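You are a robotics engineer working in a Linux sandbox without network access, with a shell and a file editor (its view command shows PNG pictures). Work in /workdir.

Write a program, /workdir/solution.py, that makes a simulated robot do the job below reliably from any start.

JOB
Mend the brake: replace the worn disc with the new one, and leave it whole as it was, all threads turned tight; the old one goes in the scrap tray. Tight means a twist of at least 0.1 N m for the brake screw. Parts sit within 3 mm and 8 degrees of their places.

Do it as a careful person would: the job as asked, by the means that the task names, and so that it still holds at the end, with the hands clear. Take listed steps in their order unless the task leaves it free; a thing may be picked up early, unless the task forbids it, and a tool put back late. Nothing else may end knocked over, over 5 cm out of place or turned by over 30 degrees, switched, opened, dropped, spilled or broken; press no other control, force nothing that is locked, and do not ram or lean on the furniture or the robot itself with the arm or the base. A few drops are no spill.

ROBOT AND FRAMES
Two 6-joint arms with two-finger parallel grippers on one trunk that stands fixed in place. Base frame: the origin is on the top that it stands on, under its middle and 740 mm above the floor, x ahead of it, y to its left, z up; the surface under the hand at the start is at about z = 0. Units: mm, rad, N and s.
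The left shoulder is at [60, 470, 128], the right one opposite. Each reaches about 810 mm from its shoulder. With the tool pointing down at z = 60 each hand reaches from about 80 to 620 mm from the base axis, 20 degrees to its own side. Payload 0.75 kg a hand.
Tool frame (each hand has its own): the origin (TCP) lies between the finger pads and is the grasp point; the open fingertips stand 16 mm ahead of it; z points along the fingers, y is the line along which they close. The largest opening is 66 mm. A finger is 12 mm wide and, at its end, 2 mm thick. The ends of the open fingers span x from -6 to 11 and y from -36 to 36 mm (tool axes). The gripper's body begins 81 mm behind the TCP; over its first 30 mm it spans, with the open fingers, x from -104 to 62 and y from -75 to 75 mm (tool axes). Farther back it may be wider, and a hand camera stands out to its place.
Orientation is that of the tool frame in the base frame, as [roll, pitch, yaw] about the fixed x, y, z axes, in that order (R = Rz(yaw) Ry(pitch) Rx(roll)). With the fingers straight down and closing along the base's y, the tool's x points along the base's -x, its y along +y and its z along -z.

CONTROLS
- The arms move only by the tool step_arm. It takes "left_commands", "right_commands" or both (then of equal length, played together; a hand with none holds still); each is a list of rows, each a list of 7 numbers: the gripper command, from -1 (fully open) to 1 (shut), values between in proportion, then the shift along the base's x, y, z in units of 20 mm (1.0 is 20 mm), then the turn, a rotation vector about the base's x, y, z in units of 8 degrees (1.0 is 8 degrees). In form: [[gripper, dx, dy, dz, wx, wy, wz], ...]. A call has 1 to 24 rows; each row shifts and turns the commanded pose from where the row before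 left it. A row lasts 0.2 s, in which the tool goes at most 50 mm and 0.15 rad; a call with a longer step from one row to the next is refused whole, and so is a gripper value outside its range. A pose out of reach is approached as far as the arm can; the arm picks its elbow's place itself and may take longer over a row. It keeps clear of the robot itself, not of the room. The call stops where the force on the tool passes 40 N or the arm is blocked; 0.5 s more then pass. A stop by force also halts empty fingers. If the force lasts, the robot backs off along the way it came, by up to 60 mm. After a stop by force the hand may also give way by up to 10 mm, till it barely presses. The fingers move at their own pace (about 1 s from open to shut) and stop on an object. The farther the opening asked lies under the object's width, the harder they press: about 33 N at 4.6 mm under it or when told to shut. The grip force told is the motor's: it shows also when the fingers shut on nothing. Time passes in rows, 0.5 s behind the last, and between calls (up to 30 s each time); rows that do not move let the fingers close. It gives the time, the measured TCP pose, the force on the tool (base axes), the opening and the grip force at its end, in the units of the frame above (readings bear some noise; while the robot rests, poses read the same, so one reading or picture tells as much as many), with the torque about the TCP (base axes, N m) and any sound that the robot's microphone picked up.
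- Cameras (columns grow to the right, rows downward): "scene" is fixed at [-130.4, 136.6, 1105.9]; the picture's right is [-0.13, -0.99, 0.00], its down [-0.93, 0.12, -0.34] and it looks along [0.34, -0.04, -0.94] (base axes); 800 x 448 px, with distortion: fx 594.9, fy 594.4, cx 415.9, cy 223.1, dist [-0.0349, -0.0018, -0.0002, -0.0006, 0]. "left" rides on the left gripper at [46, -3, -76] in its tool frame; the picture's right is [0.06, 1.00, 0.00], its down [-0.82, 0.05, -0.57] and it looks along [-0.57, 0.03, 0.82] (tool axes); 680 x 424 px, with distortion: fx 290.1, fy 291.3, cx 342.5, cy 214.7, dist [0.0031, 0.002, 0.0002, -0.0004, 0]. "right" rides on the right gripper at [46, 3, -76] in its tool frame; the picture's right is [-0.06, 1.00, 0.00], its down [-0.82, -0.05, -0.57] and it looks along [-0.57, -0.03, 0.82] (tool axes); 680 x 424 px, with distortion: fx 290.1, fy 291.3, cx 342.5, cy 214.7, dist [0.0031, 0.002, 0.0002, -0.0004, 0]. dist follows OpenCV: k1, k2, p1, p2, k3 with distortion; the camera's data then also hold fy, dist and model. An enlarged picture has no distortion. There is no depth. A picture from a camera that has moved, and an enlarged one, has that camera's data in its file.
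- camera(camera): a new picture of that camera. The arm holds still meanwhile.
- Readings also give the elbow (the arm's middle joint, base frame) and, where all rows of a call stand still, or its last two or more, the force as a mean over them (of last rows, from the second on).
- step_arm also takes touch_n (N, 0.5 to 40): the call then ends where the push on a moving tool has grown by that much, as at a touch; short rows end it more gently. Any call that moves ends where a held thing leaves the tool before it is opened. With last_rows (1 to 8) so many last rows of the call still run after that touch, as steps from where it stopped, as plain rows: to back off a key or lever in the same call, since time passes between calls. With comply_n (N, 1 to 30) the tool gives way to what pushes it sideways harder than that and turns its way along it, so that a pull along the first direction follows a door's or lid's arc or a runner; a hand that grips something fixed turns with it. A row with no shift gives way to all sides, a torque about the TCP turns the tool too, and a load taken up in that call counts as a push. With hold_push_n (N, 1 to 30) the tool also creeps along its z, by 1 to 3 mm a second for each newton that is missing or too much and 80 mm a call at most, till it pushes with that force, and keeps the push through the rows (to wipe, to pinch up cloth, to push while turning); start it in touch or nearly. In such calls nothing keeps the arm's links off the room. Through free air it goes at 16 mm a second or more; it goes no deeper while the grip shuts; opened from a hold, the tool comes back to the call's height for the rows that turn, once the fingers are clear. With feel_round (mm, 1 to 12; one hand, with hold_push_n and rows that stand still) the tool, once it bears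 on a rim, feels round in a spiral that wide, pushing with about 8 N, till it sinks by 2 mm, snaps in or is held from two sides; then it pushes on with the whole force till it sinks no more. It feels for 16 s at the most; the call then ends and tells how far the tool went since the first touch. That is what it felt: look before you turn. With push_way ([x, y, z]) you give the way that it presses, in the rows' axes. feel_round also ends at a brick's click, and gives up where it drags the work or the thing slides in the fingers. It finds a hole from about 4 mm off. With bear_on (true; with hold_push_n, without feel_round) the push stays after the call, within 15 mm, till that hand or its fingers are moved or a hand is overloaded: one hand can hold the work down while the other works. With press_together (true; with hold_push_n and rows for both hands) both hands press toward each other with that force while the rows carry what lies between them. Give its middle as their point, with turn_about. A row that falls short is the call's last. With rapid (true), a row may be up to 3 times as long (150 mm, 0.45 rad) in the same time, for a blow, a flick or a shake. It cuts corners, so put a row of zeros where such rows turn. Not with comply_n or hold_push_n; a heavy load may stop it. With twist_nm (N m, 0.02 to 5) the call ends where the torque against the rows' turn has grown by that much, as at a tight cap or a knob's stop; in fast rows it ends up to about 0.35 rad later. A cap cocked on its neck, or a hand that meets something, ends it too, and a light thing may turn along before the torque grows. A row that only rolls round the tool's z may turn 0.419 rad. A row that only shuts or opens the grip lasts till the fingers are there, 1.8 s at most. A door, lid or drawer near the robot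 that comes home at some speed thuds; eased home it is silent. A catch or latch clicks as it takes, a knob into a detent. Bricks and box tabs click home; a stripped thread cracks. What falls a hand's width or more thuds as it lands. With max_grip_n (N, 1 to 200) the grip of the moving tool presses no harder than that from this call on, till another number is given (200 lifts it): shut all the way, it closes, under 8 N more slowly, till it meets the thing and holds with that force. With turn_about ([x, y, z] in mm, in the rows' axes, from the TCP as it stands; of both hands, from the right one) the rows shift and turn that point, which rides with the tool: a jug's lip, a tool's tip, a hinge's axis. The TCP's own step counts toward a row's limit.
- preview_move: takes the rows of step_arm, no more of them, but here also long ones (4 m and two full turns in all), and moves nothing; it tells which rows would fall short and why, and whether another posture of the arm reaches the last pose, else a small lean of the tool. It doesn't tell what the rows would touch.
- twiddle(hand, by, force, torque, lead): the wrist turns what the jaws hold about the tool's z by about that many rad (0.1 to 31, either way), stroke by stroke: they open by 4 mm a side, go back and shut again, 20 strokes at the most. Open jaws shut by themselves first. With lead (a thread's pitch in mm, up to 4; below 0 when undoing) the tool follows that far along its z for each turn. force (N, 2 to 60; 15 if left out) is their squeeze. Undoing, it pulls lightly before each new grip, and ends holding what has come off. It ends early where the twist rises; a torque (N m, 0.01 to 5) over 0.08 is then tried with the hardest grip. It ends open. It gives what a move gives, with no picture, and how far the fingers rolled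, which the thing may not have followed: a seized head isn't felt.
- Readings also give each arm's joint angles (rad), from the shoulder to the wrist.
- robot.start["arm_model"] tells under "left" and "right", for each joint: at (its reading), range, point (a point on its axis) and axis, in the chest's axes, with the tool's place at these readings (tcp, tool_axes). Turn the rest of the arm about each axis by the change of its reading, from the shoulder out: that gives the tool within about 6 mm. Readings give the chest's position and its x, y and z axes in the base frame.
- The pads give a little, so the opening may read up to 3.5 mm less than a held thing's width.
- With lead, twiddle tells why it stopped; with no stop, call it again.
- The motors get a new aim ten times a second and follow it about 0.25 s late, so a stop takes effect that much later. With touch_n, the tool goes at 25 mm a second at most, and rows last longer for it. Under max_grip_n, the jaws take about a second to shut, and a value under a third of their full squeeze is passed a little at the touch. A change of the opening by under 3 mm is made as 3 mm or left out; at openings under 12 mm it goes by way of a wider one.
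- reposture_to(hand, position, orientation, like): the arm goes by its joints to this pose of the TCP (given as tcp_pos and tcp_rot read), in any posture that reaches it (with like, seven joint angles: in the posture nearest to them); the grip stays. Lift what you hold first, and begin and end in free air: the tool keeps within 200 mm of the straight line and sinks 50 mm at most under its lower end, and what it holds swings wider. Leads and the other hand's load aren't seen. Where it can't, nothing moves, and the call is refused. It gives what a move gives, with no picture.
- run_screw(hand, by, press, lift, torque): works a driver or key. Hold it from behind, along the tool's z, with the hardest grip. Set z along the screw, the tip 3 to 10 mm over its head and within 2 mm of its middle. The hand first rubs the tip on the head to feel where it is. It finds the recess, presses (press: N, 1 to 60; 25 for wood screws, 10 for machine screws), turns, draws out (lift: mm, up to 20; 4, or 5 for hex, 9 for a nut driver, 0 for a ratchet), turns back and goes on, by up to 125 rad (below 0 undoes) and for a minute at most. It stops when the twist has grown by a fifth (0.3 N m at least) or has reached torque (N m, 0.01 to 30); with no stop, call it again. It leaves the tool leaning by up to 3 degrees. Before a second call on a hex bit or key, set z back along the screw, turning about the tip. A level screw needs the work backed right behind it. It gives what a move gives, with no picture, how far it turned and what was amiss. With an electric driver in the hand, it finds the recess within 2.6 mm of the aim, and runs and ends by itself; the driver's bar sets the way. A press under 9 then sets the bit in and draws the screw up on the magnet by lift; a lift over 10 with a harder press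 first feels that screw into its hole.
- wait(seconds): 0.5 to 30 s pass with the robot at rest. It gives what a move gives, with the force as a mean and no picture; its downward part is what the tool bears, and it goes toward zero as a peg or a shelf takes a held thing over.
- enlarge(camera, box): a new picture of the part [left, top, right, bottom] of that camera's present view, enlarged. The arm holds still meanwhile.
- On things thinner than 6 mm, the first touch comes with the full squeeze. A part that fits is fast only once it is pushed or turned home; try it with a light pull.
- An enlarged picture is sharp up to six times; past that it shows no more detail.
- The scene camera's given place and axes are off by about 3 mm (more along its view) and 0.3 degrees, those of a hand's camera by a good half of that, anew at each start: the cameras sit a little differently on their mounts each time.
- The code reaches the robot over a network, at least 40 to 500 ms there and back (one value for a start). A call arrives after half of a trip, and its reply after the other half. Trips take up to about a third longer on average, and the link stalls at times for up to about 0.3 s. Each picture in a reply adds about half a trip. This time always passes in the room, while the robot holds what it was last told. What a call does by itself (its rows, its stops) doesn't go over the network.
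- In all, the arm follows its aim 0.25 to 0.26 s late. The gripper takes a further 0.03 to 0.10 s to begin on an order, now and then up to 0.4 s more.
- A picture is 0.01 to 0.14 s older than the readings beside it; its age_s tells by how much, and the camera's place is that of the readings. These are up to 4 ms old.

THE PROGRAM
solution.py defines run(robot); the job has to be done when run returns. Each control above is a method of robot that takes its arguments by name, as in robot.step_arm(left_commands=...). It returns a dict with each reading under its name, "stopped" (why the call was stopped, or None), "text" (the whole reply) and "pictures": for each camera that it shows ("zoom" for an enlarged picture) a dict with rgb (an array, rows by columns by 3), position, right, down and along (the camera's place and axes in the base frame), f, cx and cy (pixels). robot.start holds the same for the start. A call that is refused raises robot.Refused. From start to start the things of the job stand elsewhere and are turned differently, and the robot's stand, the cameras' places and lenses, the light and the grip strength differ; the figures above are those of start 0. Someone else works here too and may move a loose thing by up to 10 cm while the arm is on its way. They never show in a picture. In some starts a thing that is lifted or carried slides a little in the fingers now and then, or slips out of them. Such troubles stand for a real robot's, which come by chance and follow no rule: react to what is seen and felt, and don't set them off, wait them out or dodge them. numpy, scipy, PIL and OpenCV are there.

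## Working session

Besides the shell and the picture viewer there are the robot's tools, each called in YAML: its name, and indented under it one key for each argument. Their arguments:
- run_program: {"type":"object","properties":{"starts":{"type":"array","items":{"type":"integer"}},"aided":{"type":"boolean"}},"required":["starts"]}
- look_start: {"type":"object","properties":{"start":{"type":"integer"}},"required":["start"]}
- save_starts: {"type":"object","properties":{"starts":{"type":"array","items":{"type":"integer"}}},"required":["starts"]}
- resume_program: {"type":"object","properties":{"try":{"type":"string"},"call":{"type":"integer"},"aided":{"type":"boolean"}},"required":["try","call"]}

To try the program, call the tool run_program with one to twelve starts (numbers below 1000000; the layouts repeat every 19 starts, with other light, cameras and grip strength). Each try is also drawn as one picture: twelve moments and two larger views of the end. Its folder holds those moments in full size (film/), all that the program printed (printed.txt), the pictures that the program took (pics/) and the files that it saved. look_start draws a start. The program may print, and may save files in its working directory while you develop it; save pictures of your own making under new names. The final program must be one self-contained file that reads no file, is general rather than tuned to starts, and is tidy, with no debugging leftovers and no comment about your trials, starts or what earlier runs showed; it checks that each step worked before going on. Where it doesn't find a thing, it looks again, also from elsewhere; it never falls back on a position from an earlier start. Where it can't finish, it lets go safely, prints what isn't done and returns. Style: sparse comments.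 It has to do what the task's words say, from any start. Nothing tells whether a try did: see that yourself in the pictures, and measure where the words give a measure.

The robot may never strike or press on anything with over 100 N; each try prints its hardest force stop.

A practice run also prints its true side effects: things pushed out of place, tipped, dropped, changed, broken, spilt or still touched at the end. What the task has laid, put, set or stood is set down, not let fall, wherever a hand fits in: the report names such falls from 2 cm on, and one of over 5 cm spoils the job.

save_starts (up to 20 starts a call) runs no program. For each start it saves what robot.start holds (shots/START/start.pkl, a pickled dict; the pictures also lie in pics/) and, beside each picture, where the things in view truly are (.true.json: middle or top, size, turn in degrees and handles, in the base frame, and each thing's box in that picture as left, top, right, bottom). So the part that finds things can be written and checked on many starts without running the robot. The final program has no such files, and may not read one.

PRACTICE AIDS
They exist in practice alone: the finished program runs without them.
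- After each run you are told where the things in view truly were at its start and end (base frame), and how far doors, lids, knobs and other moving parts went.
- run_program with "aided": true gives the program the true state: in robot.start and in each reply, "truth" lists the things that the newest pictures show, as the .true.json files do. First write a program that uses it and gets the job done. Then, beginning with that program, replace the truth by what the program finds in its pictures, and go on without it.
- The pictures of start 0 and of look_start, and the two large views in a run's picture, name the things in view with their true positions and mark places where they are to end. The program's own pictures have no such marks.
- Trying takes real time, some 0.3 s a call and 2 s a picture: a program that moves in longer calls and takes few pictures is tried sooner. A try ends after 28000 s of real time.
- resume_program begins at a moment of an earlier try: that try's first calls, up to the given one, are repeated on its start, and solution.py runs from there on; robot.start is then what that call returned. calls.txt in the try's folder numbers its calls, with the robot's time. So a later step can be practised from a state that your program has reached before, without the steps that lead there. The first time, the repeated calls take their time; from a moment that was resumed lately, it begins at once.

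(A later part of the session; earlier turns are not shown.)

```bash
cd /workdir; cat dev/arm.py
```

```text
# ---------------------------------------------------------------- arms

JOINTS = [0, 1, 3, 4, 5, 6]
FRICTION_BAND = np.array([6, 13, 5, 4, 3, 6]) * 1e-3
DROOP = np.array([0, -10, -6, 0, -2, 0]) * 1e-3
SWING = (-1.08, 1.32)  # beyond this the shoulder meets the trunk
OPEN = 66.0
FINGERTIPS = np.array([0, 0, 16.0])
UPPER, FORE, WRIST, KINK = 305.94, 300.0, 200.0, 0.1974  # link lengths; the upper arm's bend


def hand_pose(tip, yaw):
    """The tool pointing down with its fingertips at tip and its camera toward yaw."""
    return flat(*tip, yaw) @ pose((0, 0, 16), np.diag([1.0, -1.0, -1.0]))


def leaning(point, toward, tilt, inset):
    """A hand that leans toward an azimuth about its closing line, with the camera on the high side
    (tilt > 0) or the low one. The fingers' lowest corner is level with point, inset past it."""
    way = np.array([np.cos(toward), np.sin(toward), 0])
    R = rot(abs(tilt) * np.cross(UP, way)) @ hand_pose((0, 0, 0), toward + np.pi * (tilt >= 0))[:3, :3]
    return pose(point + inset * way - R @ (-1.8 if tilt >= 0 else 8.55, 0, 16), R)


def tip_of(T):
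    return apply(T, (0, 0, 16))


def finger_points(width, heights):
    """Points on the fingers' skin at some distances from their tips."""
    s = np.array(heights, float)[:, None]
    u, v = np.array([[0, .25, .5, .75, 1, 1, 1, .75, .5, .25, 0, 0], [0, 0, 0, 0, 0, .5, 1, 1, 1, 1, 1, .5]])
    x = (-1.8 - 0.33 * s) * (1 - u) + (8.55 + 0.2 * s) * u
    one = np.stack([x, width / 2 + np.minimum(1.65 + 0.45 * s, 32) * v, 16 - s + 0 * u], -1).reshape(-1, 3)
    return np.vstack([one, one * (1, -1, 1)])


BODY_POINTS = np.array([(x, y, z) for x in np.linspace(-104, 62, 9) for y in np.linspace(-75, 75, 9) for z in (-81, -111)])


def finger_edges(width):
    line = np.array([[-10.4, 2.5, -9], [-1.8, 0, 16], [8.55, 0, 16], [8.55, 1.65, 16], [13.5, 12.6, -9]])
    return [Rim("finger", (line + (0, width / 2, 0)) * (1, side, 1), closed=False) for side in (1, -1)]


def finger_bulk(width):
    corners = np.array([[-1.9, -0.2, 16.2], [8.7, -0.2, 16.2], [8.7, 1.9, 16.2], [-1.9, 1.9, 16.2],
                        [-20, 3, -45], [21, 3, -45], [21, 30, -45], [-20, 30, -45]])
    root = np.array([[x, y, z] for x in (-20, 22) for y in (3, 32) for z in (-36, -52)])
    return [Solid("finger", [(c + (0, width / 2, 0)) * (1, side, 1)]) for side in (1, -1) for c in (corners, root)]


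class Arm:
    """One arm. Poses given to it are true ones; offset holds what its readings miss."""

    def __init__(self, robot, side):
        self.robot, self.side = robot, side
        model = robot.start["arm_model"][side]
        chest = pose(robot.start["chest position"], Rotation.from_matrix(np.transpose(robot.start["chest axes"])).as_matrix())
        self.zero = np.array(model["at"])[JOINTS]
        self.limits = np.array(model["range"])[JOINTS]
        self.points = apply(chest, np.array(model["point"])[JOINTS])
        self.axes = unit(np.array(model["axis"])[JOINTS]) @ chest[:3, :3].T
        self.home = chest @ pose(model["tcp"], Rotation.from_matrix(np.transpose(model["tool_axes"])).as_matrix())
        self.spin = np.sign(self.axes[5] @ self.home[:3, 2])
        self.offset = np.zeros(6)
        self.bias = DROOP.copy()
        self.opening = OPEN
        self.focus = FINGERTIPS
        self.take(robot.start)
        self.aim = self.read
        self.rest = hand_pose((280, 0.96 * self.points[0, 1], 310), np.pi)
        self.mount = inv(self.read) @ View(robot.start["pictures"][side]).T

    def forward(self, q, jacobian=False):
        T, points, axes = np.eye(4), [], []
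        for p, a, R in zip(self.points, self.axes, rot(self.axes * (q - self.zero)[:, None])):
            points.append(apply(T, p))
            axes.append(T[:3, :3] @ a)
            T = T @ pose(p - R @ p, R)
        T = T @ self.home
        if jacobian:
            return T, np.vstack([np.cross(axes, T[:3, 3] - np.array(points)).T, np.transpose(axes)])
        return T

    def solve(self, T, q):
        q = np.array(q, float)
        for _ in range(40):
            now, J = self.forward(q, True)
            e = np.r_[T[:3, 3] - now[:3, 3], rotvec(T[:3, :3] @ now[:3, :3].T)]
            if np.abs(e).max() < 1e-5:
                break
            step = np.linalg.lstsq(J, e, rcond=None)[0]
            q += step * min(1.0, 0.4 / np.abs(step).max())
        return q

    def take(self, reply):
        self.reply, s = reply, self.side
        self.read = pose(reply[s + "_tcp_pos"], Rotation.from_euler("xyz", reply[s + "_tcp_rot"]).as_matrix())
        self.q = self.solve(self.read, np.array(reply[s + "_joint angles"])[JOINTS])
        self.width = reply[s + "_grip_width"]
        self.force = np.array(reply.get(s + "_mean force", reply[s + "_ft_force"]))
        self.twist = np.array(reply[s + "_torque"]) @ self.read[:3, 2]
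        self.stopped = reply["stopped"]

    @property
    def true(self):
        return self.forward(self.q + self.offset)

    @property
    def tip(self):
        return tip_of(self.true)

    def correct(self, T):
        self.offset = self.solve(T, self.q + self.offset) - self.q

    def joints_for(self, T):
        return self.solve(T, self.q + self.offset) - self.offset

    def reach(self, T, spare=0.0):
        """Joint readings for a pose, or None where it is too near the arm's limits."""
        x, y, h = T[:3, 3] - WRIST * T[:3, 2] - self.points[1]
        r, azimuth = np.hypot(x, y), np.arctan2(y, x)
        d, swing = np.hypot(r, h), self.axes[0, 2] * azimuth
        if not (SWING[0] + spare < swing - self.offset[0] < SWING[1] - spare and 150 < d < 592 - 300 * spare):
            return None
        upper = np.arctan2(r, h) - np.arccos((UPPER ** 2 + d * d - FORE ** 2) / (2 * UPPER * d))
        fore = np.arctan2(r, h) + np.arccos((FORE ** 2 + d * d - UPPER ** 2) / (2 * FORE * d))
        R = rot((0, -fore, 0)) @ rot((0, 0, -azimuth)) @ T[:3, :3]
        q = np.array([swing, upper - KINK, fore - upper + KINK, self.spin * np.arctan2(R[1, 2], R[0, 2]),
                      np.arccos(np.clip(R[2, 2], -1, 1)), self.spin * np.arctan2(R[2, 1], -R[2, 0])]) - self.offset
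        q[5] = wrap(q[5])
        free = np.all((q > self.limits[:, 0] + 0.08 + spare) & (q < self.limits[:, 1] - 0.08 - spare))
        return q if free and q[4] > 0.27 + spare else None

    def play(self, aims, **options):
        """Send one row for each aim (a commanded pose, or a pair of it and an opening)."""
        for first in range(0, len(aims), 24):
            rows = []
            for aim in aims[first:first + 24]:
                if isinstance(aim, tuple):
                    aim, self.opening = aim
                turn = np.degrees(rotvec(aim[:3, :3] @ self.aim[:3, :3].T)) / 8
                row = [1 - 2 * self.opening / OPEN, *(aim[:3, 3] - self.aim[:3, 3]) / 20, *turn]
                rows.append([round(float(x), 6) for x in row])
                self.aim = aim
            self.take(self.robot.step_arm(**{self.side + "_commands": rows}, **options))
            note(self)  # DEV
            if self.stopped:
                self.aim = self.read
                return False
            if "out of reach" in self.reply["text"]:
                self.aim = self.forward(self.q + self.bias)
                return False
        return True

    def line(self, start, end, pace=35.0, turn=0.13):
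        shift, v = end[:3, 3] - start[:3, 3], rotvec(end[:3, :3] @ start[:3, :3].T)
        n = int(max(1, np.ceil(np.linalg.norm(shift) / pace), np.ceil(np.linalg.norm(v) / turn)))
        return [pose(start[:3, 3] + shift * k / n, rot(v * k / n) @ start[:3, :3]) for k in range(1, n + 1)]

    def move(self, T, pace=35.0, **options):
        q = self.joints_for(T)
        lead = FRICTION_BAND * np.clip((q - self.q) / 0.01, -1, 1) * 0.8
        aims = self.line(self.aim, self.forward(q + self.bias + lead), pace)
        before = self.q
        if not self.play(aims + aims[-1:] * (len(aims) > 1), **options):
            return False
        if not options:
            self.bias += np.clip(q - self.q, -0.015, 0.015) * 0.4 * (np.abs(q - before) > 0.03)
        return True

    def follow(self, poses, **options):
        """Go through close-set poses, leading each joint across its friction band."""
        aims, last = [self.aim], self.q + self.offset
        for T in poses:
            q = self.solve(T, last)
            lead = FRICTION_BAND * np.clip((q - last) / 0.004, -1, 1) * 0.7
            aims += self.line(aims[-1], self.forward(q - self.offset + self.bias + lead))
            last = q
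        return self.play(aims[1:] + aims[-1:], **options)

    def begin(self):
        """Go to the waiting place by a move that also fixes the commanded pose."""
        self.aim = self.rest
        angles = Rotation.from_matrix(self.rest[:3, :3]).as_euler("xyz")
        self.take(self.robot.reposture_to(hand=self.side, position=self.rest[:3, 3].tolist(), orientation=angles.tolist(),
                                          like=np.insert(self.reach(self.rest), 2, 0).tolist()))

    def route(self, T, level, load):
        """Poses on the way to T by the joints, with the hand and its load kept above level."""
        points = np.vstack([finger_points(self.opening, [0]), BODY_POINTS, *load])

        def lifted(P):
            return raised(P, max(0, level - apply(P, points)[:, 2].min()))

        first, last = self.joints_for(lifted(self.true)), self.reach(lifted(T), -0.03)
        if last is None:
            return None
        n = int(2 + np.abs(last - first)[:5].max() / 0.12 + abs(last - first)[5] / 0.5)
        return [(q, lifted(self.forward(q + self.offset))) for q in np.linspace(first, last, n)]

    def travel(self, T, level=135.0, load=(), pace=35.0):
        route = self.route(T, level, load)
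        if route is None:
            return False
        aims = [self.aim]
        for q, P in route:
            aims += self.line(aims[-1], self.forward(self.solve(P, q + self.offset) - self.offset + self.bias), pace)
        return self.play(aims[1:] + aims[-1:]) and self.move(T, pace)

    def grip(self, opening, **options):
        self.play([(self.aim, opening)], **options)
        return self.width

    def miss(self, T):
        """How far the working point (mm) and the tool's axes (degrees) are from a pose."""
        now = self.true
        return apply(T, self.focus) - apply(now, self.focus), np.degrees(rotvec(T[:3, :3] @ now[:3, :3].T))

    def settle(self, T, across=0.6, along=1.0, angle=0.8, tries=14):
        """Bring the hand to a pose in free air, leading each joint across its friction band."""
        for n in range(tries):
            d, a = self.miss(T)
            slack = 1 + max(0, n - tries / 2) / tries * 2
            if np.hypot(*d[:2]) < across * slack and abs(d[2]) < along * slack and np.abs(a).max() < angle * slack:
                note(self, n, d, a)  # DEV
                return True
            J = self.forward(self.q + self.offset, True)[1]
            J[:3] += np.cross(J[3:].T, self.true[:3, :3] @ self.focus).T
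            scale = 1 / np.r_[across, across, along, np.radians([angle] * 3)]
            J, e = J * scale[:, None], np.r_[d, np.radians(a)] * scale
            best = None
            for code in range(1, 64):
                used = [j for j in range(6) if code >> j & 1]
                step = np.linalg.lstsq(J[:, used], e, rcond=None)[0]
                cost = np.sum((J[:, used] @ step - e) ** 2) + np.sum((J[:, used] * 0.0015) ** 2)
                if best is None or cost < best[0]:
                    best = cost, used, step
            step = np.zeros(6)
            step[best[1]] = best[2]
            wanted, way = self.q + step, np.sign(step)
            push = self.forward(wanted + self.bias + way * FRICTION_BAND)
            before = self.q
            if not self.play(self.line(self.aim, push)):
                return False
            short = np.clip(wanted - self.q, -0.012, 0.012)
            stuck = (way != 0) & (np.abs(self.q - before) < 0.001)
            self.bias += np.where(way != 0, 0.5 * short + stuck * way * 0.001, 0.3 * short)
        note(self, "unsettled", *self.miss(T))  # DEV
        return False

    def picture(self, around=None, margin=1.15):
        """A picture from the hand's camera, enlarged on some points if they are given."""
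        if around is None:
            reply = self.robot.camera(camera=self.side)
            view = View(reply["pictures"][self.side])
        else:
            whole = View(self.robot.start["pictures"][self.side])
            uv = whole.project(apply(inv(self.true @ self.mount), around))
            reply = self.robot.enlarge(camera=self.side, box=frame(whole, uv, margin))
            view = View(reply["pictures"]["zoom"])
        view.blind = cv2.dilate(silhouette(view, inv(self.mount), finger_bulk(self.width)), np.ones((7, 7)))
        return view

    def calibrate(self, view=None):
        """Find where the camera really sits from the outline of the open fingers."""
        view = view or self.picture(oblong(10, 42, 10))
        view.blind[:] = 0
        T, share, _ = fit_pose([(view, self.mount, [])], finger_edges(self.width), np.eye(4),
                               (4, 4, 4, 0.01, 0.01, 0.01), (24, 16, 10, 6, 4, 3, 2))
        if share > 0.7:
            self.mount = inv(T) @ self.mount
        return share > 0.7


def frame(view, uv, margin, most=6.0):
    size = np.array([view.w, view.h])
    uv = np.clip(uv, 0, size)
    box = size * np.clip(((uv.max(0) - uv.min(0)) / size).max() * margin, 1 / most, 1.0)
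    corner = np.clip((uv.max(0) + uv.min(0) - box) / 2, 0, size - box)
    return [int(x) for x in np.r_[corner, corner + box]]
```

```bash
cd /workdir; cat dev/models.py dev/screw.py dev/note.py dev/x6.py
```

```text
# ---------------------------------------------------------------- the brake

PITCH = 34.0  # from the shaft to each screw
FLANGE_TOP, HEAD_TOP, THREAD = 99.0, 103.0, 4.0
MOTOR = [slab("base", 60, 50, 2, 12, 0.6), slab("body", 30, 30, 12, 66, 2, 0), slab("top", 45, 31, 66, 76, 0.6)]
HOUSING = [Solid("flange", [lozenge(92), lozenge(98.5), lozenge(99, .5)]), drum("boss", 19, 99, 112, bevel=1), Rim("hole", circle(5.5, 112))]
WHOLE = MOTOR + [drum("disc", 23, 76, 84), Solid("plate", [lozenge(84), lozenge(92)])] + HOUSING + [drum("h", 5.3, 99, 103, x, 1, 0.0) for x in (34, -34)]


def block(T, top, a=0.0, b=0.0, r=0.0, x=0.0):
    """A rounded box that stands on the table, for keeping clear of things."""
    return (*apply(T, (x, 0, 0))[:2], heading(T), a, b, r, top)


def lozenge_blocks(T, top):
    return [block(T, top, r=25 - 15 * abs(k), x=PITCH * k) for k in np.linspace(-1, 1, 9)]


def gaps(points, blocks):
    """Distance of points (..., 3) from the nearest block."""
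    x, y, yaw, a, b, r, top = np.array(blocks).T
    dx, dy = points[..., :1] - x, points[..., 1:2] - y
    u, v = np.abs(dx * np.cos(yaw) + dy * np.sin(yaw)) - a, np.abs(dy * np.cos(yaw) - dx * np.sin(yaw)) - b
    side = np.hypot(np.maximum(u, 0), np.maximum(v, 0)) + np.minimum(np.maximum(u, v), 0) - r
    over = points[..., 2:] - top
    return (np.hypot(np.maximum(side, 0), np.maximum(over, 0)) + np.minimum(np.maximum(side, over), 0)).min(-1)


SHAFT = [(0, 0.7), (3, 2.5), (6, 3), (101, 3)]
HANDLE = [(101.4, 7), (104, 11.1), (107, 12.4), (111, 13.3), (117, 12.5), (127, 12.6), (136, 14.2), (146, 15.8),
          (156, 16.1), (193, 16.3), (196, 15.9), (199, 14.4), (202, 10.1), (204, 4)]
DRIVER = ([Contour(profile, side) for profile in (SHAFT[2:], SHAFT[:3], HANDLE) for side in (1, -1)]
          + [Rim("band", circle(r, z)) for r, z in ((3, 13), (12.8, 127), (16.4, 187.6))]
          + [Solid("core", [circle(r - 0.15, z, n=24) for z, r in part], 0)
             for part in (SHAFT, HANDLE[:4], HANDLE[3:6], HANDLE[5:])])


# ---------------------------------------------------------------- screws

LOOSE_GRIP = 14.6
LOST_TURN = np.radians(15)  # the fingers' play, lost in each stroke
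ROLLS = np.radians(np.arange(-150, 151, 3.0))


class Stance:
    """A hand over a screw that turns it by rolling the wrist alone."""

    def __init__(self, arm, motor, end, toward, tilt):
        self.arm, self.tilt = arm, tilt
        self.axis = apply(motor, (end * PITCH, 0, 0))
        self.boss = [block(motor, 112, r=19)]
        R = leaning(np.zeros(3), toward, tilt, 0)[:3, :3]
        self.base = pose(self.axis + 1.2 * UP - R @ (0.6, 0, 14.8), R)
        self.q = arm.reach(raised(self.base, FLANGE_TOP))

    def stroke(self, rise):
        """The widest stroke for a head that stands this high: height of the tips, first and last roll."""
        turns = self.base[:3, :3] @ rot(ROLLS[:, None] * UP)

        def swept(points):
            return points @ turns.transpose(0, 2, 1) + self.base[:3, 3]

        skin = swept(finger_points(LOOSE_GRIP, range(0, 19, 2)))
        lowest = skin[..., 2].min(1)
        edge = swept(np.array([(0.6, 5.3, 16), (0.6, -5.3, 16)]))[..., 2].max(1)
        in_range = np.abs(self.q[5] + self.arm.spin * ROLLS) < 2.98
        best = (0.0, FLANGE_TOP, 0.0, 0.0)
        for z in FLANGE_TOP + np.arange(0.6, rise + 2.5, 0.3):
            ok = (in_range & (lowest + z > FLANGE_TOP) & (edge + z < HEAD_TOP + rise - 1.7 - 0.2 * rise)
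                  & (gaps(skin + z * UP, self.boss).min(1) > 1.0))
            ends = np.flatnonzero(np.diff(np.r_[0, ok, 0])).reshape(-1, 2)
            for first, last in ROLLS[ends - (0, 1)]:
                if last - first > best[0]:
                    best = (last - first, z, first, last)
        span, z, first, last = best
        spare = max(0.0, span - 2.5) / 2
        return z, first + spare, last - spare

    def at(self, z, roll):
        return rolled(raised(self.base, z), roll)


def best_stance(arms, motor, end):
    best = (0.0, None)
    for arm in arms:
        for toward in np.radians(np.arange(0, 360, 8)):
            for tilt in np.radians(np.arange(0, 34, 1.0)):
                stance = Stance(arm, motor, end, toward, tilt)
                if stance.q is not None:
                    break
            else:
                continue
            if arm.reach(backed(stance.at(FLANGE_TOP, 0), 50)) is None:
                continue
            spans = [last - first for _, first, last in map(stance.stroke, (0, 2))]
            score = 1 / sum(1 / max(s - LOST_TURN, 0.01) for s in spans) * (1 - tilt)
            if score > best[0]:
                best = score, stance
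    return best[1]


import pickle, json  # DEV
np.set_printoptions(precision=2, suppress=True, linewidth=170)  # DEV
VERBOSE = [0]; LOG = []
def note(arm, *a):
    if not a:
        LOG.append(dict(side=arm.side, t=arm.reply["clock"], aim=arm.solve(arm.aim, arm.q), q=arm.q, F=arm.force, tw=arm.twist, text=arm.reply["text"], w=arm.width, tip=arm.tip))
        extra = [l for l in arm.reply["text"].split("\n") if not l.startswith(("left_", "right_", "clock", "chest", "left joints allow", "right joints allow"))]
        if extra or arm.stopped:
            print("   !!", arm.reply["clock"], arm.stopped, [l for l in extra if arm.stopped is None or arm.stopped not in l])
    elif VERBOSE[0] or a[0] == "unsettled":
        print("   settle", *a, "bias", arm.bias * 1000)
def show(arm, tag=""):
    print(tag, "t", arm.reply["clock"], "tip", arm.tip, "lean %.1f" % lean(arm.true), "F", arm.force, "tw %.2f" % arm.twist, "w", arm.width, arm.reply[arm.side + "_grasp_force"])
def truth(o, name):
    return [t for t in o["truth"] if t["name"] == name and "centre" in t]

def look(arm, M, first=False, model=None):
    model = model or WHOLE
    if first:
        v = arm.picture()
        C = arm.true @ arm.mount; T = M.copy()
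        m = colour_mask(v, "green") * cv2.dilate(silhouette(v, inv(C) @ T, HOUSING), np.ones((71, 71)))
        cs, _ = cv2.findContours(m, cv2.RETR_EXTERNAL, cv2.CHAIN_APPROX_NONE); m[:] = 0; cv2.fillPoly(m, [max(cs, key=len)], 1)
        m0, y0 = level_moments(v, C, m, 100)
        for i in range(3):
            m1, y1 = level_moments(v, C, silhouette(v, inv(C) @ T, HOUSING) * (v.blind == 0), 100)
            T = flat(T[0, 3] + m0[0] - m1[0], T[1, 3] + m0[1] - m1[1], 0, heading(T) + wrap(y0 - y1, np.pi))
        T, s, c = fit_pose([(v, C, [])], HOUSING, T, (10, 10, 10, 3, 3, 5), (10, 6, 4, 3), pivot=(0, 0, 100))
        T, s, c = fit_pose([(v, C, [])], WHOLE, T, (10, 10, 10, 4, 4, 5), (12, 10, 8, 6, 4, 3, 2), pivot=(0, 0, 100))
        arm.correct(M @ inv(T) @ arm.true); print("first %.2f" % s, c, np.degrees(arm.offset))
    v = arm.picture(apply(M, np.vstack([oblong(60, 50, 12), oblong(45, 31, 100)])), 1.05)
    C = arm.true @ arm.mount
    T, s, c = fit_pose([(v, C, [])], model, M, (5, 5, 5, 2, 2, 3), (14, 10, 8, 6, 4, 3, 2, 2), pivot=(0, 0, 100))
    new = M @ inv(T) @ arm.true
    print("look %.2f" % s, c, "change", *arm.miss(new), end=" ")
    arm.correct(new); print(np.degrees(arm.offset))

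def sweep(a, T, level=150):
    up = raised(a.true, max(0, level - a.tip[2])); over = raised(T, max(0, level - tip_of(T)[2]))
    q0, q1 = a.joints_for(up), a.reach(over)
    aims = a.line(a.aim, a.forward(q0 + a.bias))
    for k in np.linspace(0, 1, 7)[1:]:
        P = a.forward(q0 + (q1 - q0) * k + a.offset); P = raised(P, max(0, level - tip_of(P)[2]))
        aims += a.line(aims[-1], a.forward(a.solve(P, q0 + (q1 - q0) * k) - a.offset + a.bias))
    a.play(aims); a.move(T)

def start(robot):
    A = {s: Arm(robot, s) for s in ("left", "right")}
    for s, sg in (("left", 1), ("right", -1)):
        a = A[s]; a.calibrate(View(robot.start["pictures"][s]))
        a.begin()
    t = truth(robot.start, "joint motor")[0]
    return A, flat(t["centre"][0], t["centre"][1], 0, np.radians(t["yaw"]))

def save(name, A, *more):
    pickle.dump(({s: {k: v for k, v in a.__dict__.items() if k not in ("robot", "reply")} for s, a in A.items()}, more), open(name + ".pkl", "wb"))
    print("saved", name, "at", A["left"].robot._n - 1)

def load(robot, path, n):
    state, more = pickle.load(open("/workdir/runs/" + path + ".pkl", "rb"))
    now, robot.start = robot.start, pickle.load(open("/workdir/shots/%d/start.pkl" % n, "rb"))
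    A = {}
    for s in state:
        a = A[s] = Arm.__new__(Arm); a.__dict__.update(state[s]); a.robot = robot
        if s + "_tcp_pos" in now: a.take(now)
    return A, more
```

```bash
cd /workdir; cat dev/x11.py dev/x13.py; cat runs/033_start9/calls.txt | cut -c1-160
```

```text
def driver_grip(at, back, side=0.0):
    """The hand in the driver's frame."""
    R = rot((0, -back, 0)) @ np.c_[UP, (0, 1, 0), (-1, 0, 0)]
    return flat(0, 0, 0, side) @ pose((-10, 0, at) - R @ (8.55, 0, 16) + (0, 0, 5), R)

def held(a, G, tag=""):
    v = a.picture(); T = G
    for k in range(2): T, s, c = fit_pose([(v, a.mount, [])], DRIVER, T, (4, 4, 4, 4, 4, .01), (16, 12, 8, 6, 4, 3, 2, 2), pivot=(0, 0, 158))
    print("held", tag, "%.2f" % s, c, "tip", T[:3, 3], "grip", apply(T, (0, 0, 158)), "w", a.width); return T

def run(robot):
    A, M = start(robot); a = A["left"]
    a.travel(backed(leaning(apply(M, (0, 0, 112)), 0.3, 0.2, 0), 60)); look(a, M, True)
    t = truth(robot.start, "cross screwdriver")[0]
    D = flat(*t["centre"], np.radians(t["yaw"])) @ pose((102, 0, 0), np.c_[UP, (0, 1, 0), (-1, 0, 0)])
    H = driver_grip(158, np.radians(20)); print(inv(H)[:3, 3], apply(inv(H), (0, 0, 158)))
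    a.travel(backed(D @ H, 70)); 
    def see(D, reaches):
        v = a.picture(); C = a.true @ a.mount
        T, s, c = fit_pose([(v, C, [])], DRIVER, D, (15, 15, 15, 5, 5, .01), reaches, pivot=(0, 0, 140))
        print("driver %.2f" % s, c, T[:3, 3], apply(T, (0, 0, 158))); return T
    D = see(D, (40, 30, 24, 16, 10, 6, 4, 3, 2))
    a.grip(44); a.move(backed(D @ H, 30)); D = see(D, (10, 6, 4, 3, 2))
    a.move(backed(D @ H, 3), 15); a.settle(D @ H, 1.0, 1.0, 1.5); G = held(a, inv(H), "open")
    a.grip(0); show(a, "gripped"); G = held(a, G, "shut")
    a.move(raised(a.true, 40), 15); show(a, "lifted")
    G = held(a, G, "lifted"); home = D
    load = [apply(G, [(0, 0, 0), (0, 0, 204)])]
    ph = np.radians(70)
    P = flat(*apply(M, (34, 0, 140)), ph) @ inv(G)
    print(a.travel(P, 140, load)); show(a, "over"); print(a.bias * 1000)
    G = held(a, G, "over"); look(a, M)
    save("over", A, M, G, home)
def sight(a, M, G, reach=20):
    wide = a.picture(); v = a.picture(np.vstack([apply(M, oblong(55, 45, 76)), apply(a.true @ G, [(0, 0, 30)])]), 1.1)
    G2, s2, c = fit_pose([(wide, a.mount, []), (v, a.mount, [])], DRIVER, G, (2, 2, 2, 2, 2, .01), (10, 8, 6, 4, 3, 2, 2), pivot=(0, 0, 158))
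    T, s = locate(v, a.true @ a.mount, WHOLE, M, (8, 8, 8, 3, 3, 3), [(a.true @ G2, DRIVER)], reach, np.radians([-4, 0, 4]), (0, 0, 90))
    a.focus = G2[:3, 3]; new = M @ inv(T) @ a.true
    print("sight %.2f %.2f" % (s, s2), "tip moved", G2[:3, 3] - G[:3, 3], "hand", *a.miss(new)); a.correct(new)
    return G2


def run(robot):
    A, (M, G, home) = load(robot, "033_start9/near", 9); a = A["left"]; a.focus = G[:3, 3]
    f = open("log.txt", "w"); S = apply(M, (34, 0, 0)); state = dict(G=G, ph=80)
    def at(z, ph): return flat(S[0], S[1], z, np.radians(ph)) @ inv(state["G"])
    def report(tag):
        state["G"] = sight(a, M, state["G"], 6)
        r = robot.camera(camera="left")
        s = [t for t in truth(r, "brake screw") if np.linalg.norm(t["centre"][:2] - S[:2]) < 9] + [dict(yaw=None)]
        P = a.true @ state["G"]; tq = np.array(a.reply["left_torque"]) + np.cross(a.true[:3, 3] - P[:3, 3], a.force) / 1000
        print(tag, a.reply["clock"], P[:3, 3] - S, "ph %.0f" % np.degrees(heading(P)), "lean %.1f" % lean(P), s[0]["yaw"], "w", a.width, a.reply["left_grasp_force"], a.force, "tz %.2f" % tq[2], apply(state["G"], (0, 0, 158)), a.stopped, file=f, flush=True)
    def swing(to, z, tag, step=14):
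        while state["ph"] != to:
            nxt = state["ph"] + np.clip(to - state["ph"], -step, step)
            a.follow([at(z, p) for p in np.linspace(state["ph"], nxt, 6)[1:]]); state["ph"] = nxt; report(tag)
    a.follow([at(z, 80) for z in (104, 102, 100, 98, 96, 94)]); report("down")
    swing(10, 94, "fwd")
    for k in range(2):
        a.follow([at(99, 10), at(99, 13)]); state["ph"] = 13; a.grip(0, max_grip_n=3); report("weak")
        swing(55, 99, "back"); a.grip(0, max_grip_n=200); report("firm")
        swing(10, 94, "fwd", 15)
1 2.0 s reposture_to
2 3.6 s reposture_to
3 9.2 s step_arm
4 10.3 s step_arm
5 11.2 s step_arm
6 11.4 s camera
7 11.9 s enlarge
8 16.6 s step_arm
9 17.9 s step_arm
10 18.1 s camera
11 19.7 s step_arm
12 20.9 s step_arm
13 21.1 s camera
14 22.7 s step_arm
15 23.7 s step_arm
16 23.9 s camera
17 25.7 s step_arm
18 25.9 s camera
19 27.8 s step_arm
20 28.0 s camera
21 33.8 s step_arm
22 36.5 s step_arm
23 37.5 s step_arm
24 37.7 s camera
25 38.1 s enlarge
26 38.4 s camera
27 38.8 s enlarge
28 40.5 s step_arm
29 40.8 s camera
30 41.1 s enlarge
31 43.0 s step_arm
32 43.2 s camera
33 43.6 s enlarge
34 44.8 s step_arm
35 45.0 s camera
36 45.3 s enlarge
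37 46.5 s step_arm
38 47.6 s step_arm
39 47.8 s enlarge
40 49.1 s step_arm
41 49.4 s enlarge
42 50.6 s step_arm
43 50.8 s enlarge
44 52.1 s step_arm
45 52.3 s enlarge
46 53.6 s step_arm
47 53.8 s enlarge
48 55.0 s step_arm
49 55.3 s enlarge
50 56.5 s step_arm
51 56.7 s enlarge
52 57.9 s step_arm
53 58.2 s enlarge
54 60.0 s step_arm
55 60.3 s enlarge
56 62.2 s step_arm
57 62.4 s enlarge
58 64.3 s step_arm
59 64.5 s enlarge
60 66.3 s step_arm
61 66.5 s enlarge
62 68.4 s step_arm
63 68.6 s enlarge
64 70.4 s step_arm
65 70.6 s enlarge
66 72.5 s step_arm
67 72.7 s enlarge
68 74.5 s step_arm
69 74.7 s enlarge
70 76.7 s step_arm
71 76.9 s enlarge
```

```bash
cd /workdir; cat runs/033_start9/printed.txt | cut -c1-200 | head -30; cat runs/033_start9/log.txt | cut -c1-200; cat dev/x12.py; cat dev/dv.py
```

```text
sight 0.83 0.69 tip moved [-0.16  0.21 -0.46] hand [ 1.85 -2.61 -2.39] [-1.05 -1.99  0.06]
sight 0.90 0.70 tip moved [ 0.01 -0.1   0.01] hand [-0.79 -1.16  1.06] [-0.26 -0.32  0.01]
sight 0.72 0.74 tip moved [ 0.01 -0.02  0.08] hand [ 0.47 -0.36  3.23] [-0.03  0.    0.26]
   settle 1 [ 0.06  0.3  -0.63] [-0.43 -0.68 -0.1 ] bias [ -0.15 -10.11  -9.13   2.76   1.07   3.94]
sight 0.91 0.71 tip moved [-0.72 -0.49 -1.91] hand [-0.36 -0.2  -2.79] [-0.2   0.04 -0.21]
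   settle 1 [ 0.2  -0.53  1.16] [-0.67 -0.65  0.2 ] bias [  0.27 -12.31  -8.87   5.12  -0.19   2.05]
saved near at 12
down 47.6 [  0.15  -0.16 105.57] ph 80 lean 0.7 -129.0 w 32.5 [ 3.4 -6.   0.1] tz 0.05 None
down 49.1 [  0.11  -0.23 105.39] ph 80 lean 0.5 -129.0 w 32.5 [ 2.7 -6.8  0.5] tz 0.08 None
down 50.6 [  0.1   -0.18 105.1 ] ph 80 lean 0.5 -129.0 w 32.5 [ 1.7 -5.8  0.1] tz 0.04 None
down 52.1 [  0.28  -0.23 105.29] ph 80 lean 0.5 -129.0 w 32.5 [ 2.5 -4.2  1.5] tz 0.01 None
down 53.6 [  0.04  -0.61 105.19] ph 80 lean 0.5 -129.0 w 32.3 [ 2.  -3.5  1. ] tz 0.01 None
down 55.0 [ -0.11  -1.08 105.  ] ph 80 lean 0.6 -129.0 w 32.3 [ 0.8 -2.8  2. ] tz -0.01 None
down 56.5 [ -0.21  -0.86 104.43] ph 80 lean 0.6 -129.0 w 32.3 [ 1.4 -2.8  1.7] tz -0.04 None
down 57.9 [ -0.37  -0.57 103.28] ph 80 lean 0.7 -129.0 w 32.3 [ 2.  -2.8  3.9] tz 0.04 None
turn 60.0 [ -0.37  -0.27 104.02] ph 72 lean 0.7 -129.0 w 32.3 [-2.7  3.9  0.6] tz 0.13 None
turn 62.2 [ -2.14  -4.09 104.9 ] ph 64 lean 1.2 -129.0 w 32.3 [-2.5  5.   1.8] tz 0.06 None
turn 64.3 [ -4.26  -6.63 105.66] ph 56 lean 1.3 -129.0 w 32.3 [-3.7  4.7  0.7] tz 0.12 None
turn 66.3 [ -7.05  -9.5  105.31] ph 48 lean 1.4 -129.0 w 32.3 [-4.   4.6  0.1] tz 0.11 None
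turn 68.4 [ -9.37 -10.99 106.1 ] ph 40 lean 1.7 -129.0 w 32.2 [-5.4  6.4 -0.2] tz 0.05 None
turn 70.4 [-11.   -11.83 106.91] ph 32 lean 1.9 -135.0 w 32.2 [-4.9  7.9 -0.2] tz 0.16 None
turn 72.5 [-11.86 -12.14 107.57] ph 24 lean 2.4 -143.0 w 32.2 [-5.  10.1 -0.6] tz 0.19 None
turn 74.5 [-11.1  -13.08 108.56] ph 16 lean 2.3 -151.0 w 32.3 [-6.8 11.  -1.6] tz 0.18 None
turn 76.7 [-12.95 -14.86 110.22] ph 8 lean 3.1 -159.0 w 32.5 [ 2.9 -1.7  2.4] tz 0.20 None
def run(robot):
    A = {s: Arm(robot, s) for s in ("left", "right")}
    rng = np.random.default_rng(int(robot.start["left_tcp_pos"][0] * 10)); data = []
    for s, sg in (("left", 1), ("right", -1)):
        a = A[s]; T = hand_pose([280, sg * 450, 310], np.pi)
        a.take(robot.reposture_to(hand=s, position=T[:3, 3].tolist(), orientation=Rotation.from_matrix(T[:3, :3]).as_euler("xyz").tolist(), like=[0, -0.3, 0, 1.7, 0, 1.7, 0])); a.aim = T
        print(a.reply["text"][-200:], (a.solve(T, a.q) - a.q) * 1000)
    for s, sg in (("left", 1), ("right", -1)):
        a = A[s]; n = 0; last = a.solve(a.aim, a.q)
        while n < 16:
            q = np.array([rng.uniform(0.5, 1.1), rng.uniform(-0.4, 0.5), rng.uniform(0.6, 2.4), rng.uniform(-1.6, 1.6), rng.uniform(0.5, 1.8), rng.uniform(-2, 2)])
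            path = [a.forward(x) for x in np.linspace(last, q, 12)]
            P = np.vstack([apply(T, np.vstack([BODY_POINTS, [0, 0, 16]])) for T in path])
            if P[:, 2].min() < 140 or P[P[:, 1] * sg < 290, 0].max(initial=0) > 390 or np.hypot(*P[:, :2].T).min() < 120 or np.abs(q - last).min() < 0.1 or a.reach(path[-1]) is None: continue
            aims = [a.aim]
            for T in path: aims += a.line(aims[-1], T)
            if not a.play(aims[1:]): print("short"); return
            q1 = a.q; a.play([a.aim] * 2)
            data.append((s, last, q, q1, a.q)); last = q; n += 1
        a.travel(hand_pose([280, sg * 450, 310], np.pi), 140)
    pickle.dump(data, open("sag.pkl", "wb"))
import sys,json,glob,pickle,os
sys.path.insert(0,'/workdir/dev')
import numpy as np, cv2
from PIL import Image
np.set_printoptions(precision=2,suppress=True,linewidth=170)
def loadpic(f):
    f=f.replace('.png','').replace('.json','')
    d=json.load(open(f+'.json')); d['rgb']=np.array(Image.open(f+'.png').convert('RGB')); return d
def draw(V,view,items,scale=1):
    im=cv2.resize(view.rgb,None,fx=scale,fy=scale,interpolation=cv2.INTER_CUBIC)
    cols=[(255,0,0),(255,0,255),(0,255,255),(255,255,0),(0,0,255)]
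    for j,(T,body) in enumerate(items):
        X,uv,n,o=V.edge_points(view,T,body,[x for k,x in enumerate(items) if k!=j],gap=4)
        for u in ((uv+.5)*scale-.5).round().astype(int): im[u[1],u[0]]=cols[j%5]; im[u[1],min(u[0]+1,im.shape[1]-1)]=cols[j%5]
    return im
def mont(ims,n=2,w=700,f='/workdir/pics/v.png'):
    h=int(max(i.shape[0]*w/i.shape[1] for i in ims))
    out=np.zeros((h*((len(ims)+n-1)//n),w*n,3),np.uint8)
    for k,i in enumerate(ims):
        x=cv2.resize(i,(w,int(i.shape[0]*w/i.shape[1])),interpolation=cv2.INTER_AREA) if i.shape[1]!=w else i
        out[(k//n)*h:(k//n)*h+x.shape[0],(k%n)*w:(k%n+1)*w]=x
    Image.fromarray(out).save(f)
def fitdims(V,mk,d,keys,sets,reach=3,iters=4,verbose=True):
    """sets: list of [views, T]; joint fit of dims and poses by finite differences on matched edges"""
    from scipy.optimize import least_squares
    for it in range(iters):
        body=mk(d); data=[]
        for S in sets:
            S[1],s,c=V.fit_pose(S[0],body,S[1],(10,10,10,4,4,5),(reach,),pivot=(0,0,90))
            rows,r,J,w=V.fit_pose.last
            cols=[]
            for k in keys:
                d2=dict(d);d2[k]+=0.1;b2=mk(d2);col=[]
                for view,C,X,found,normal,trust,owner in rows:
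                    Tc=V.inv(C)@S[1];uv=view.project(V.apply(Tc,X));dd=np.zeros(len(X))
                    for i in np.unique(owner):
                        if body[i].points.shape==b2[i].points.shape and np.allclose(body[i].points,b2[i].points): continue
                        def sd(piece):
                            L=view.project(V.apply(Tc,piece.outline(Tc))).astype(np.float32)
                            return np.array([cv2.pointPolygonTest(L,(float(a),float(b)),True) for a,b in uv[owner==i]]),L.mean(0)
                        a,c0=sd(body[i]);b,_=sd(b2[i])
                        dd[owner==i]=(b-a)/0.1*np.sign(((uv[owner==i]-c0)*normal[owner==i]).sum(1))
                    col.append(dd)
                cols.append(np.concatenate(col))
            data.append((J,np.array(cols).T,r,w,s))
        H=np.eye(len(keys))*0.5;g=np.zeros(len(keys))
        for J,K,r,w,s in data:
            A=np.linalg.inv(J.T@(J*w[:,None])+np.eye(6)*1e-3);B=J.T@(K*w[:,None])
            H+=K.T@(K*w[:,None])-B.T@A@B;g+=K.T@(w*r)-B.T@A@(J.T@(w*r))
        dl=np.linalg.solve(H,g)
        for k,x in zip(keys,dl): d[k]=d[k]+x
    if verbose: print(' '.join(f"{k}={d[k]:.2f}±{e:.2f}" for k,e in zip(keys,np.sqrt(np.diag(np.linalg.inv(H))))),np.array([x[4] for x in data]))
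def bundle(V,mk,d,sets,reaches=(8,5,3,2),free=(0,1,2,3,4,5),sd=None):
    """d: dict of dims; sets: list of [view, C, T, others]; joint least squares on distances to the projected outlines"""
    from scipy.optimize import least_squares
    keys=list(d); x0=np.array([d[k] for k in keys],float); free=list(free)
    for reach in reaches:
        body=mk(d); data=[]
        for v,C,T,others in sets:
            X,uv,n,o=V.edge_points(v,V.inv(C)@T,body,[(V.inv(C)@To,b) for To,b in others]); off,st=V.nearest_edges(v,uv,n,reach)
            k=st>3; data.append((uv[k]+off[k,None]*n[k],n[k],o[k]))
        def poses(x):
            out=[]
            for j,S in enumerate(sets):
                e=np.zeros(6); e[free]=x[len(keys)+j*len(free):][:len(free)]; out.append(S[2]@V.pose(e[:3],V.rot(e[3:]/100)))
            return out
        def res(x):
            b=mk(dict(zip(keys,x))); r=[(x[:len(keys)]-x0)/np.array([(sd or {}).get(k,3) for k in keys]),x[len(keys):]/10]
            for (v,C,_,_),T,(p,n,o) in zip(sets,poses(x),data):
                Tc=V.inv(C)@T; rr=np.zeros(len(p))
                for i in np.unique(o):
                    L=v.project(V.apply(Tc,b[i].outline(Tc))); q=p[o==i][:,None]; e=np.diff(L,axis=0)
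                    t=np.clip(((q-L[:-1])*e).sum(2)/((e*e).sum(1)+1e-9),0,1); df=q-L[:-1]-t[...,None]*e
                    k=(df**2).sum(2).argmin(1); rr[o==i]=(df[np.arange(len(k)),k]*n[o==i]).sum(1)
                r.append(rr)
            return np.concatenate(r)
        o=least_squares(res,np.r_[[d[k] for k in keys],np.zeros(len(sets)*len(free))],loss='cauchy',f_scale=max(.5,reach/4),diff_step=None,max_nfev=12)
        for S,T in zip(sets,poses(o.x)): S[2]=T
        d.update(zip(keys,o.x))
    cov=np.sqrt(np.diag(np.linalg.inv(o.jac.T@o.jac)))*0.6
    print(' '.join(f"{k}={d[k]:.2f}±{e:.2f}" for k,e in zip(keys,cov)),'share %.2f'%(np.abs(o.fun)<1).mean())
```

View /workdir/start0/pics/000_scene.png

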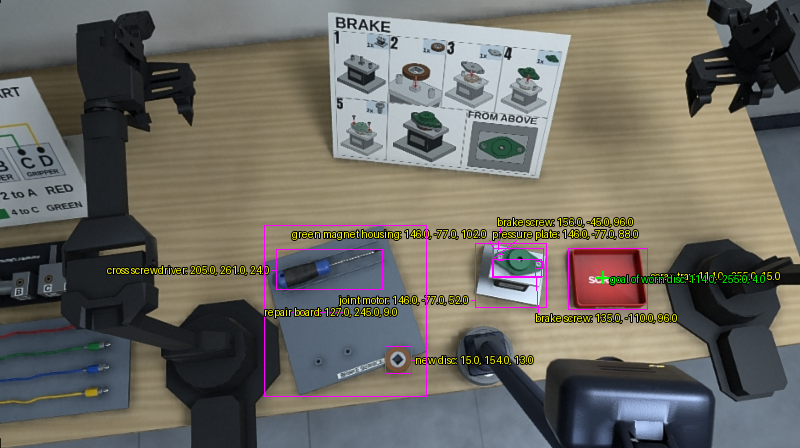

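```bash
cd /workdir; sed -i 's/"left joints allow", "right joints allow"/"left joints allow", "right joints allow", "stops so far"/' dev/note.py; cat dev/v_core.py dev/arm.py dev/note.py dev/models.py dev/screw.py dev/x6.py dev/x13.py > solution.py
```

```text
(no output)
```

resume_program:
  try: "033_start9"
  call: 37
  aided: true

```text
start 9: the program ran to its end; ended at 121 s after 90 calls; force stops 0; side effects: br driver is still touched; picture: runs/035_start9/film.png
truly, at the start (base frame, mm): joint motor middle [171.0, -14.0, 52.0], turned -129.0 degrees; new disc middle [82.0, 196.0, 13.0], turned 149.0 degrees; pressure plate middle [171.0, -14.0, 88.0], turned -129.0 degrees; green magnet housing middle [171.0, -14.0, 102.0], turned -129.0 degrees; brake screw middle [192.0, 13.0, 96.0], turned -129.0 degrees; brake screw middle [149.0, -40.0, 96.0], turned -129.0 degrees; worn disc middle [171.0, -14.0, 80.0], turned -129.0 degrees; scrap tray top [132.0, -247.0, 4.0], turned -94.0 degrees; brake leaflet middle [446.0, -2.0, 133.0], turned -82.0 degrees; scrap tray middle [132.0, -247.0, 15.0], turned -94.0 degrees; cross screwdriver middle [224.0, 246.0, 24.0], turned -85.0 degrees; repair board middle [145.0, 239.0, 9.0], turned -85.0 degrees
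truly, at the end (base frame, mm): joint motor middle [171.0, -14.0, 52.0], turned -129.0 degrees; new disc middle [82.0, 196.0, 13.0], turned 149.0 degrees; pressure plate middle [171.0, -14.0, 88.0], turned -129.0 degrees; green magnet housing middle [171.0, -14.0, 102.0], turned -129.0 degrees; brake screw middle [192.0, 13.0, 96.0], turned -129.0 degrees; brake screw middle [149.0, -40.0, 96.0], turned -166.0 degrees; worn disc middle [171.0, -14.0, 80.0], turned -129.0 degrees; scrap tray top [132.0, -247.0, 4.0], turned -94.0 degrees; cross screwdriver middle [155.0, -39.0, 203.0], turned -10.0 degrees; scrap tray middle [132.0, -247.0, 15.0], turned -94.0 degrees; brake leaflet middle [446.0, -2.0, 133.0], turned -82.0 degrees; repair board middle [145.0, 239.0, 9.0], turned -85.0 degrees
sight 0.90 0.61 tip moved [-0.46 -0.68 -1.4 ] hand [-0.29 -1.13  0.83] [-0.23  0.01 -0.09]
sight 0.82 0.76 tip moved [-0.47  0.36 -1.64] hand [ 0.88  4.12 -2.45] [ 0.47  0.01 -0.09]
sight 0.92 0.69 tip moved [-0.32 -0.6  -2.03] hand [ 1.42  2.69 -1.87] [0.61 0.2  0.12]
sight 0.90 0.71 tip moved [-0.47 -0.38 -1.  ] hand [ 1.06  2.22 -0.76] [ 0.47  0.07 -0.09]
sight 0.91 0.73 tip moved [-0.41 -0.05 -1.9 ] hand [ 0.31  1.09 -1.32] [ 0.06 -0.08 -0.01]
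sight 0.81 0.76 tip moved [-0.52  0.18 -0.58] hand [ 0.9   1.85 -2.  ] [-0.1  -0.56  0.03]
sight 0.89 0.78 tip moved [ 0.01  0.87 -0.59] hand [-0.4  -0.66  0.69] [0.01 0.25 0.02]
sight 0.91 0.45 tip moved [1.01 1.74 0.31] hand [-0.45 -3.18  2.99] [-0.03  0.54  0.16]
sight 0.89 0.45 tip moved [ 1.43  0.41 -0.72] hand [-0.64 -2.15  1.9 ] [-0.16  0.18 -0.09]
sight 0.90 0.47 tip moved [ 1.4  -0.34 -0.09] hand [-0.41 -1.62  0.69] [-0.3  -0.15  0.1 ]
sight 0.92 0.44 tip moved [0.17 0.79 0.02] hand [-0.05 -0.11  0.04] [-0.07  0.05  0.09]
sight 0.82 0.68 tip moved [-0.16 -0.05 -1.66] hand [ 1.17  2.62 -1.47] [ 0.53  0.06 -0.07]
sight 0.92 0.61 tip moved [ 0.06  0.13 -2.31] hand [ 0.6   1.29 -1.22] [ 0.12 -0.15  0.06]
sight 0.91 0.46 tip moved [-0.46 -0.63 -2.04] hand [ 0.92  1.74 -1.86] [-0.07 -0.07  0.01]
sight 0.88 0.51 tip moved [0.14 0.15 0.53] hand [-0.4  -0.48  0.92] [-0.15  0.25  0.04]
sight 0.94 0.37 tip moved [ 0.51  1.91 -1.52] hand [-0.41 -3.12  2.32] [-0.05  0.14  0.07]
sight 0.82 0.69 tip moved [ 0.57  1.48 -1.78] hand [-1.09 -1.59  1.32] [ 0.02  0.07 -0.17]
sight 0.94 0.46 tip moved [ 0.89 -0.38 -0.88] hand [-0.37 -1.88  0.5 ] [-0.35 -0.12  0.13]
sight 0.82 0.70 tip moved [-0.16  1.43 -0.78] hand [-0.09  0.03 -0.03] [ 0.03  0.07 -0.15]
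sight 0.83 0.61 tip moved [ 0.05 -1.66 -0.03] hand [ 1.03  2.17 -0.92] [ 0.19  0.22 -0.05]
sight 0.83 0.29 tip moved [ 0.92 -0.58  0.12] hand [ 0.95  1.27 -0.24] [-0.29  0.2   0.24]
sight 0.87 0.36 tip moved [-0.68 -1.43 -0.66] hand [ 0.45  1.81 -2.2 ] [ 0.52 -0.66  0.06]
```

```bash
cd /workdir; cat runs/035_start9/log.txt | cut -c1-200
```

```text
down 48.6 [ -0.34  -2.39 103.42] ph 80 lean 0.5 -129.0 w 32.3 20.0 [ 0.5 -1.7  6.8] tz -0.09 [-0.34  0.38 11.29] None
fwd 51.9 [  0.7    1.34 103.14] ph 66 lean 0.4 -129.0 w 32.3 19.8 [-2.5  3.4  5.6] tz 0.11 [-0.38  0.3  11.09] None
fwd 55.2 [  0.33   0.28 103.07] ph 52 lean 0.4 -129.0 w 32.3 19.8 [-3.4  3.3  6. ] tz 0.09 [-0.27  0.37 10.53] None
fwd 58.4 [  0.21  -0.04 102.38] ph 38 lean 0.2 -130.0 w 32.3 19.7 [-3.5  3.5  5.7] tz 0.15 [-0.26  0.32 11.22] None
fwd 61.6 [  0.41   0.   102.28] ph 24 lean 0.7 -143.0 w 32.2 20.0 [-3.2  6.4  6.7] tz 0.28 [-0.22  0.37 10.98] None
fwd 64.9 [  1.09   0.13 101.67] ph 11 lean 1.0 -156.0 w 32.3 20.2 [-4.3  6.9  6.9] tz 0.43 [-0.53  0.19 11.23] None
weak 68.9 [  1.14   0.21 101.77] ph 13 lean 0.2 -156.0 w 32.9 4.6 [ 2.94 -5.11  3.45] tz 0.00 [-0.41  0.25 11.07] None
back 72.2 [ -1.8   -2.76 101.83] ph 27 lean 1.3 -156.0 w 32.2 2.6 [ 6.9 -8.9  2.3] tz -0.22 [ 0.46  0.07 10.94] None
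back 76.0 [  1.    -2.14 101.62] ph 41 lean 0.7 -156.0 w 33.5 4.8 [ 5.3 -5.6  0.9] tz -0.27 [ 1.61 -0.57  9.22] None
back 79.3 [  0.88  -2.59 102.19] ph 55 lean 1.9 -156.0 w 34.2 4.7 [ 4.3 -6.5  2.3] tz -0.20 [ 1.87 -0.48  4.99] None
firm 82.1 [  0.32  -2.05 102.35] ph 55 lean 2.1 -156.0 w 33.6 18.8 [ 4.18 -5.63  0.9 ] tz -0.19 [ 1.8  -0.51  4.31] None
fwd 85.3 [  0.89   0.92 102.67] ph 40 lean 0.7 -156.0 w 33.2 18.6 [-3.1  4.3  6. ] tz 0.24 [ 1.77 -0.41  3.05] None
fwd 89.1 [  1.2    0.63 103.48] ph 25 lean 1.5 -157.0 w 31.1 18.7 [-4.3  7.2  6.2] tz 0.31 [ 1.41 -0.72 -0.6 ] None
fwd 92.9 [  0.19  -0.2  103.  ] ph 10 lean 1.3 -161.0 w 29.4 19.7 [-4.8  8.3  6.8] tz 0.32 [ 1.31 -0.53 -1.52] None
weak 97.0 [  1.07   0.25 102.89] ph 13 lean 0.6 -161.0 w 29.7 3.5 [ 0.32 -1.72  2.2 ] tz 0.04 [ 1.11 -0.34 -2.12] None
back 100.4 [ -1.36  -1.55 102.29] ph 27 lean 1.2 -161.0 w 29.5 3.2 [ 4.7 -8.4  3.2] tz -0.08 [ 1.04 -0.39 -5.3 ] None
back 103.6 [  0.41   0.66 102.  ] ph 41 lean 1.2 -161.0 w 30.0 4.6 [ 4.3 -6.3  2.7] tz -0.12 [ 1.13 -0.54 -8.37] None
back 107.0 [  0.62  -1.75 101.59] ph 55 lean 1.1 -161.0 w 29.3 2.1 [ 3.9 -5.2  2.1] tz -0.01 [  1.41  -0.25 -11.16] None
firm 109.8 [ -0.17  -0.19 101.46] ph 55 lean 0.8 -161.0 w 28.7 19.3 [ 3.54 -5.82  1.05] tz -0.04 [  1.4   -0.07 -11.33] None
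fwd 113.2 [ -1.63  -0.96 101.7 ] ph 40 lean 1.1 -163.0 w 28.6 18.8 [-4.7  4.9  5.6] tz 0.44 [  1.5   -0.02 -11.42] None
fwd 116.5 [ -3.11   0.51 102.12] ph 25 lean 1.9 -165.0 w 27.9 17.5 [-5.6  7.6  5.5] tz 0.24 [  1.87   0.74 -13.04] None
fwd 119.7 [ -1.04  -0.07 100.5 ] ph 10 lean 0.5 -166.0 w 25.9 17.6 [-5.3  9.5  6.9] tz 0.27 [  1.32   0.17 -13.41] None
```

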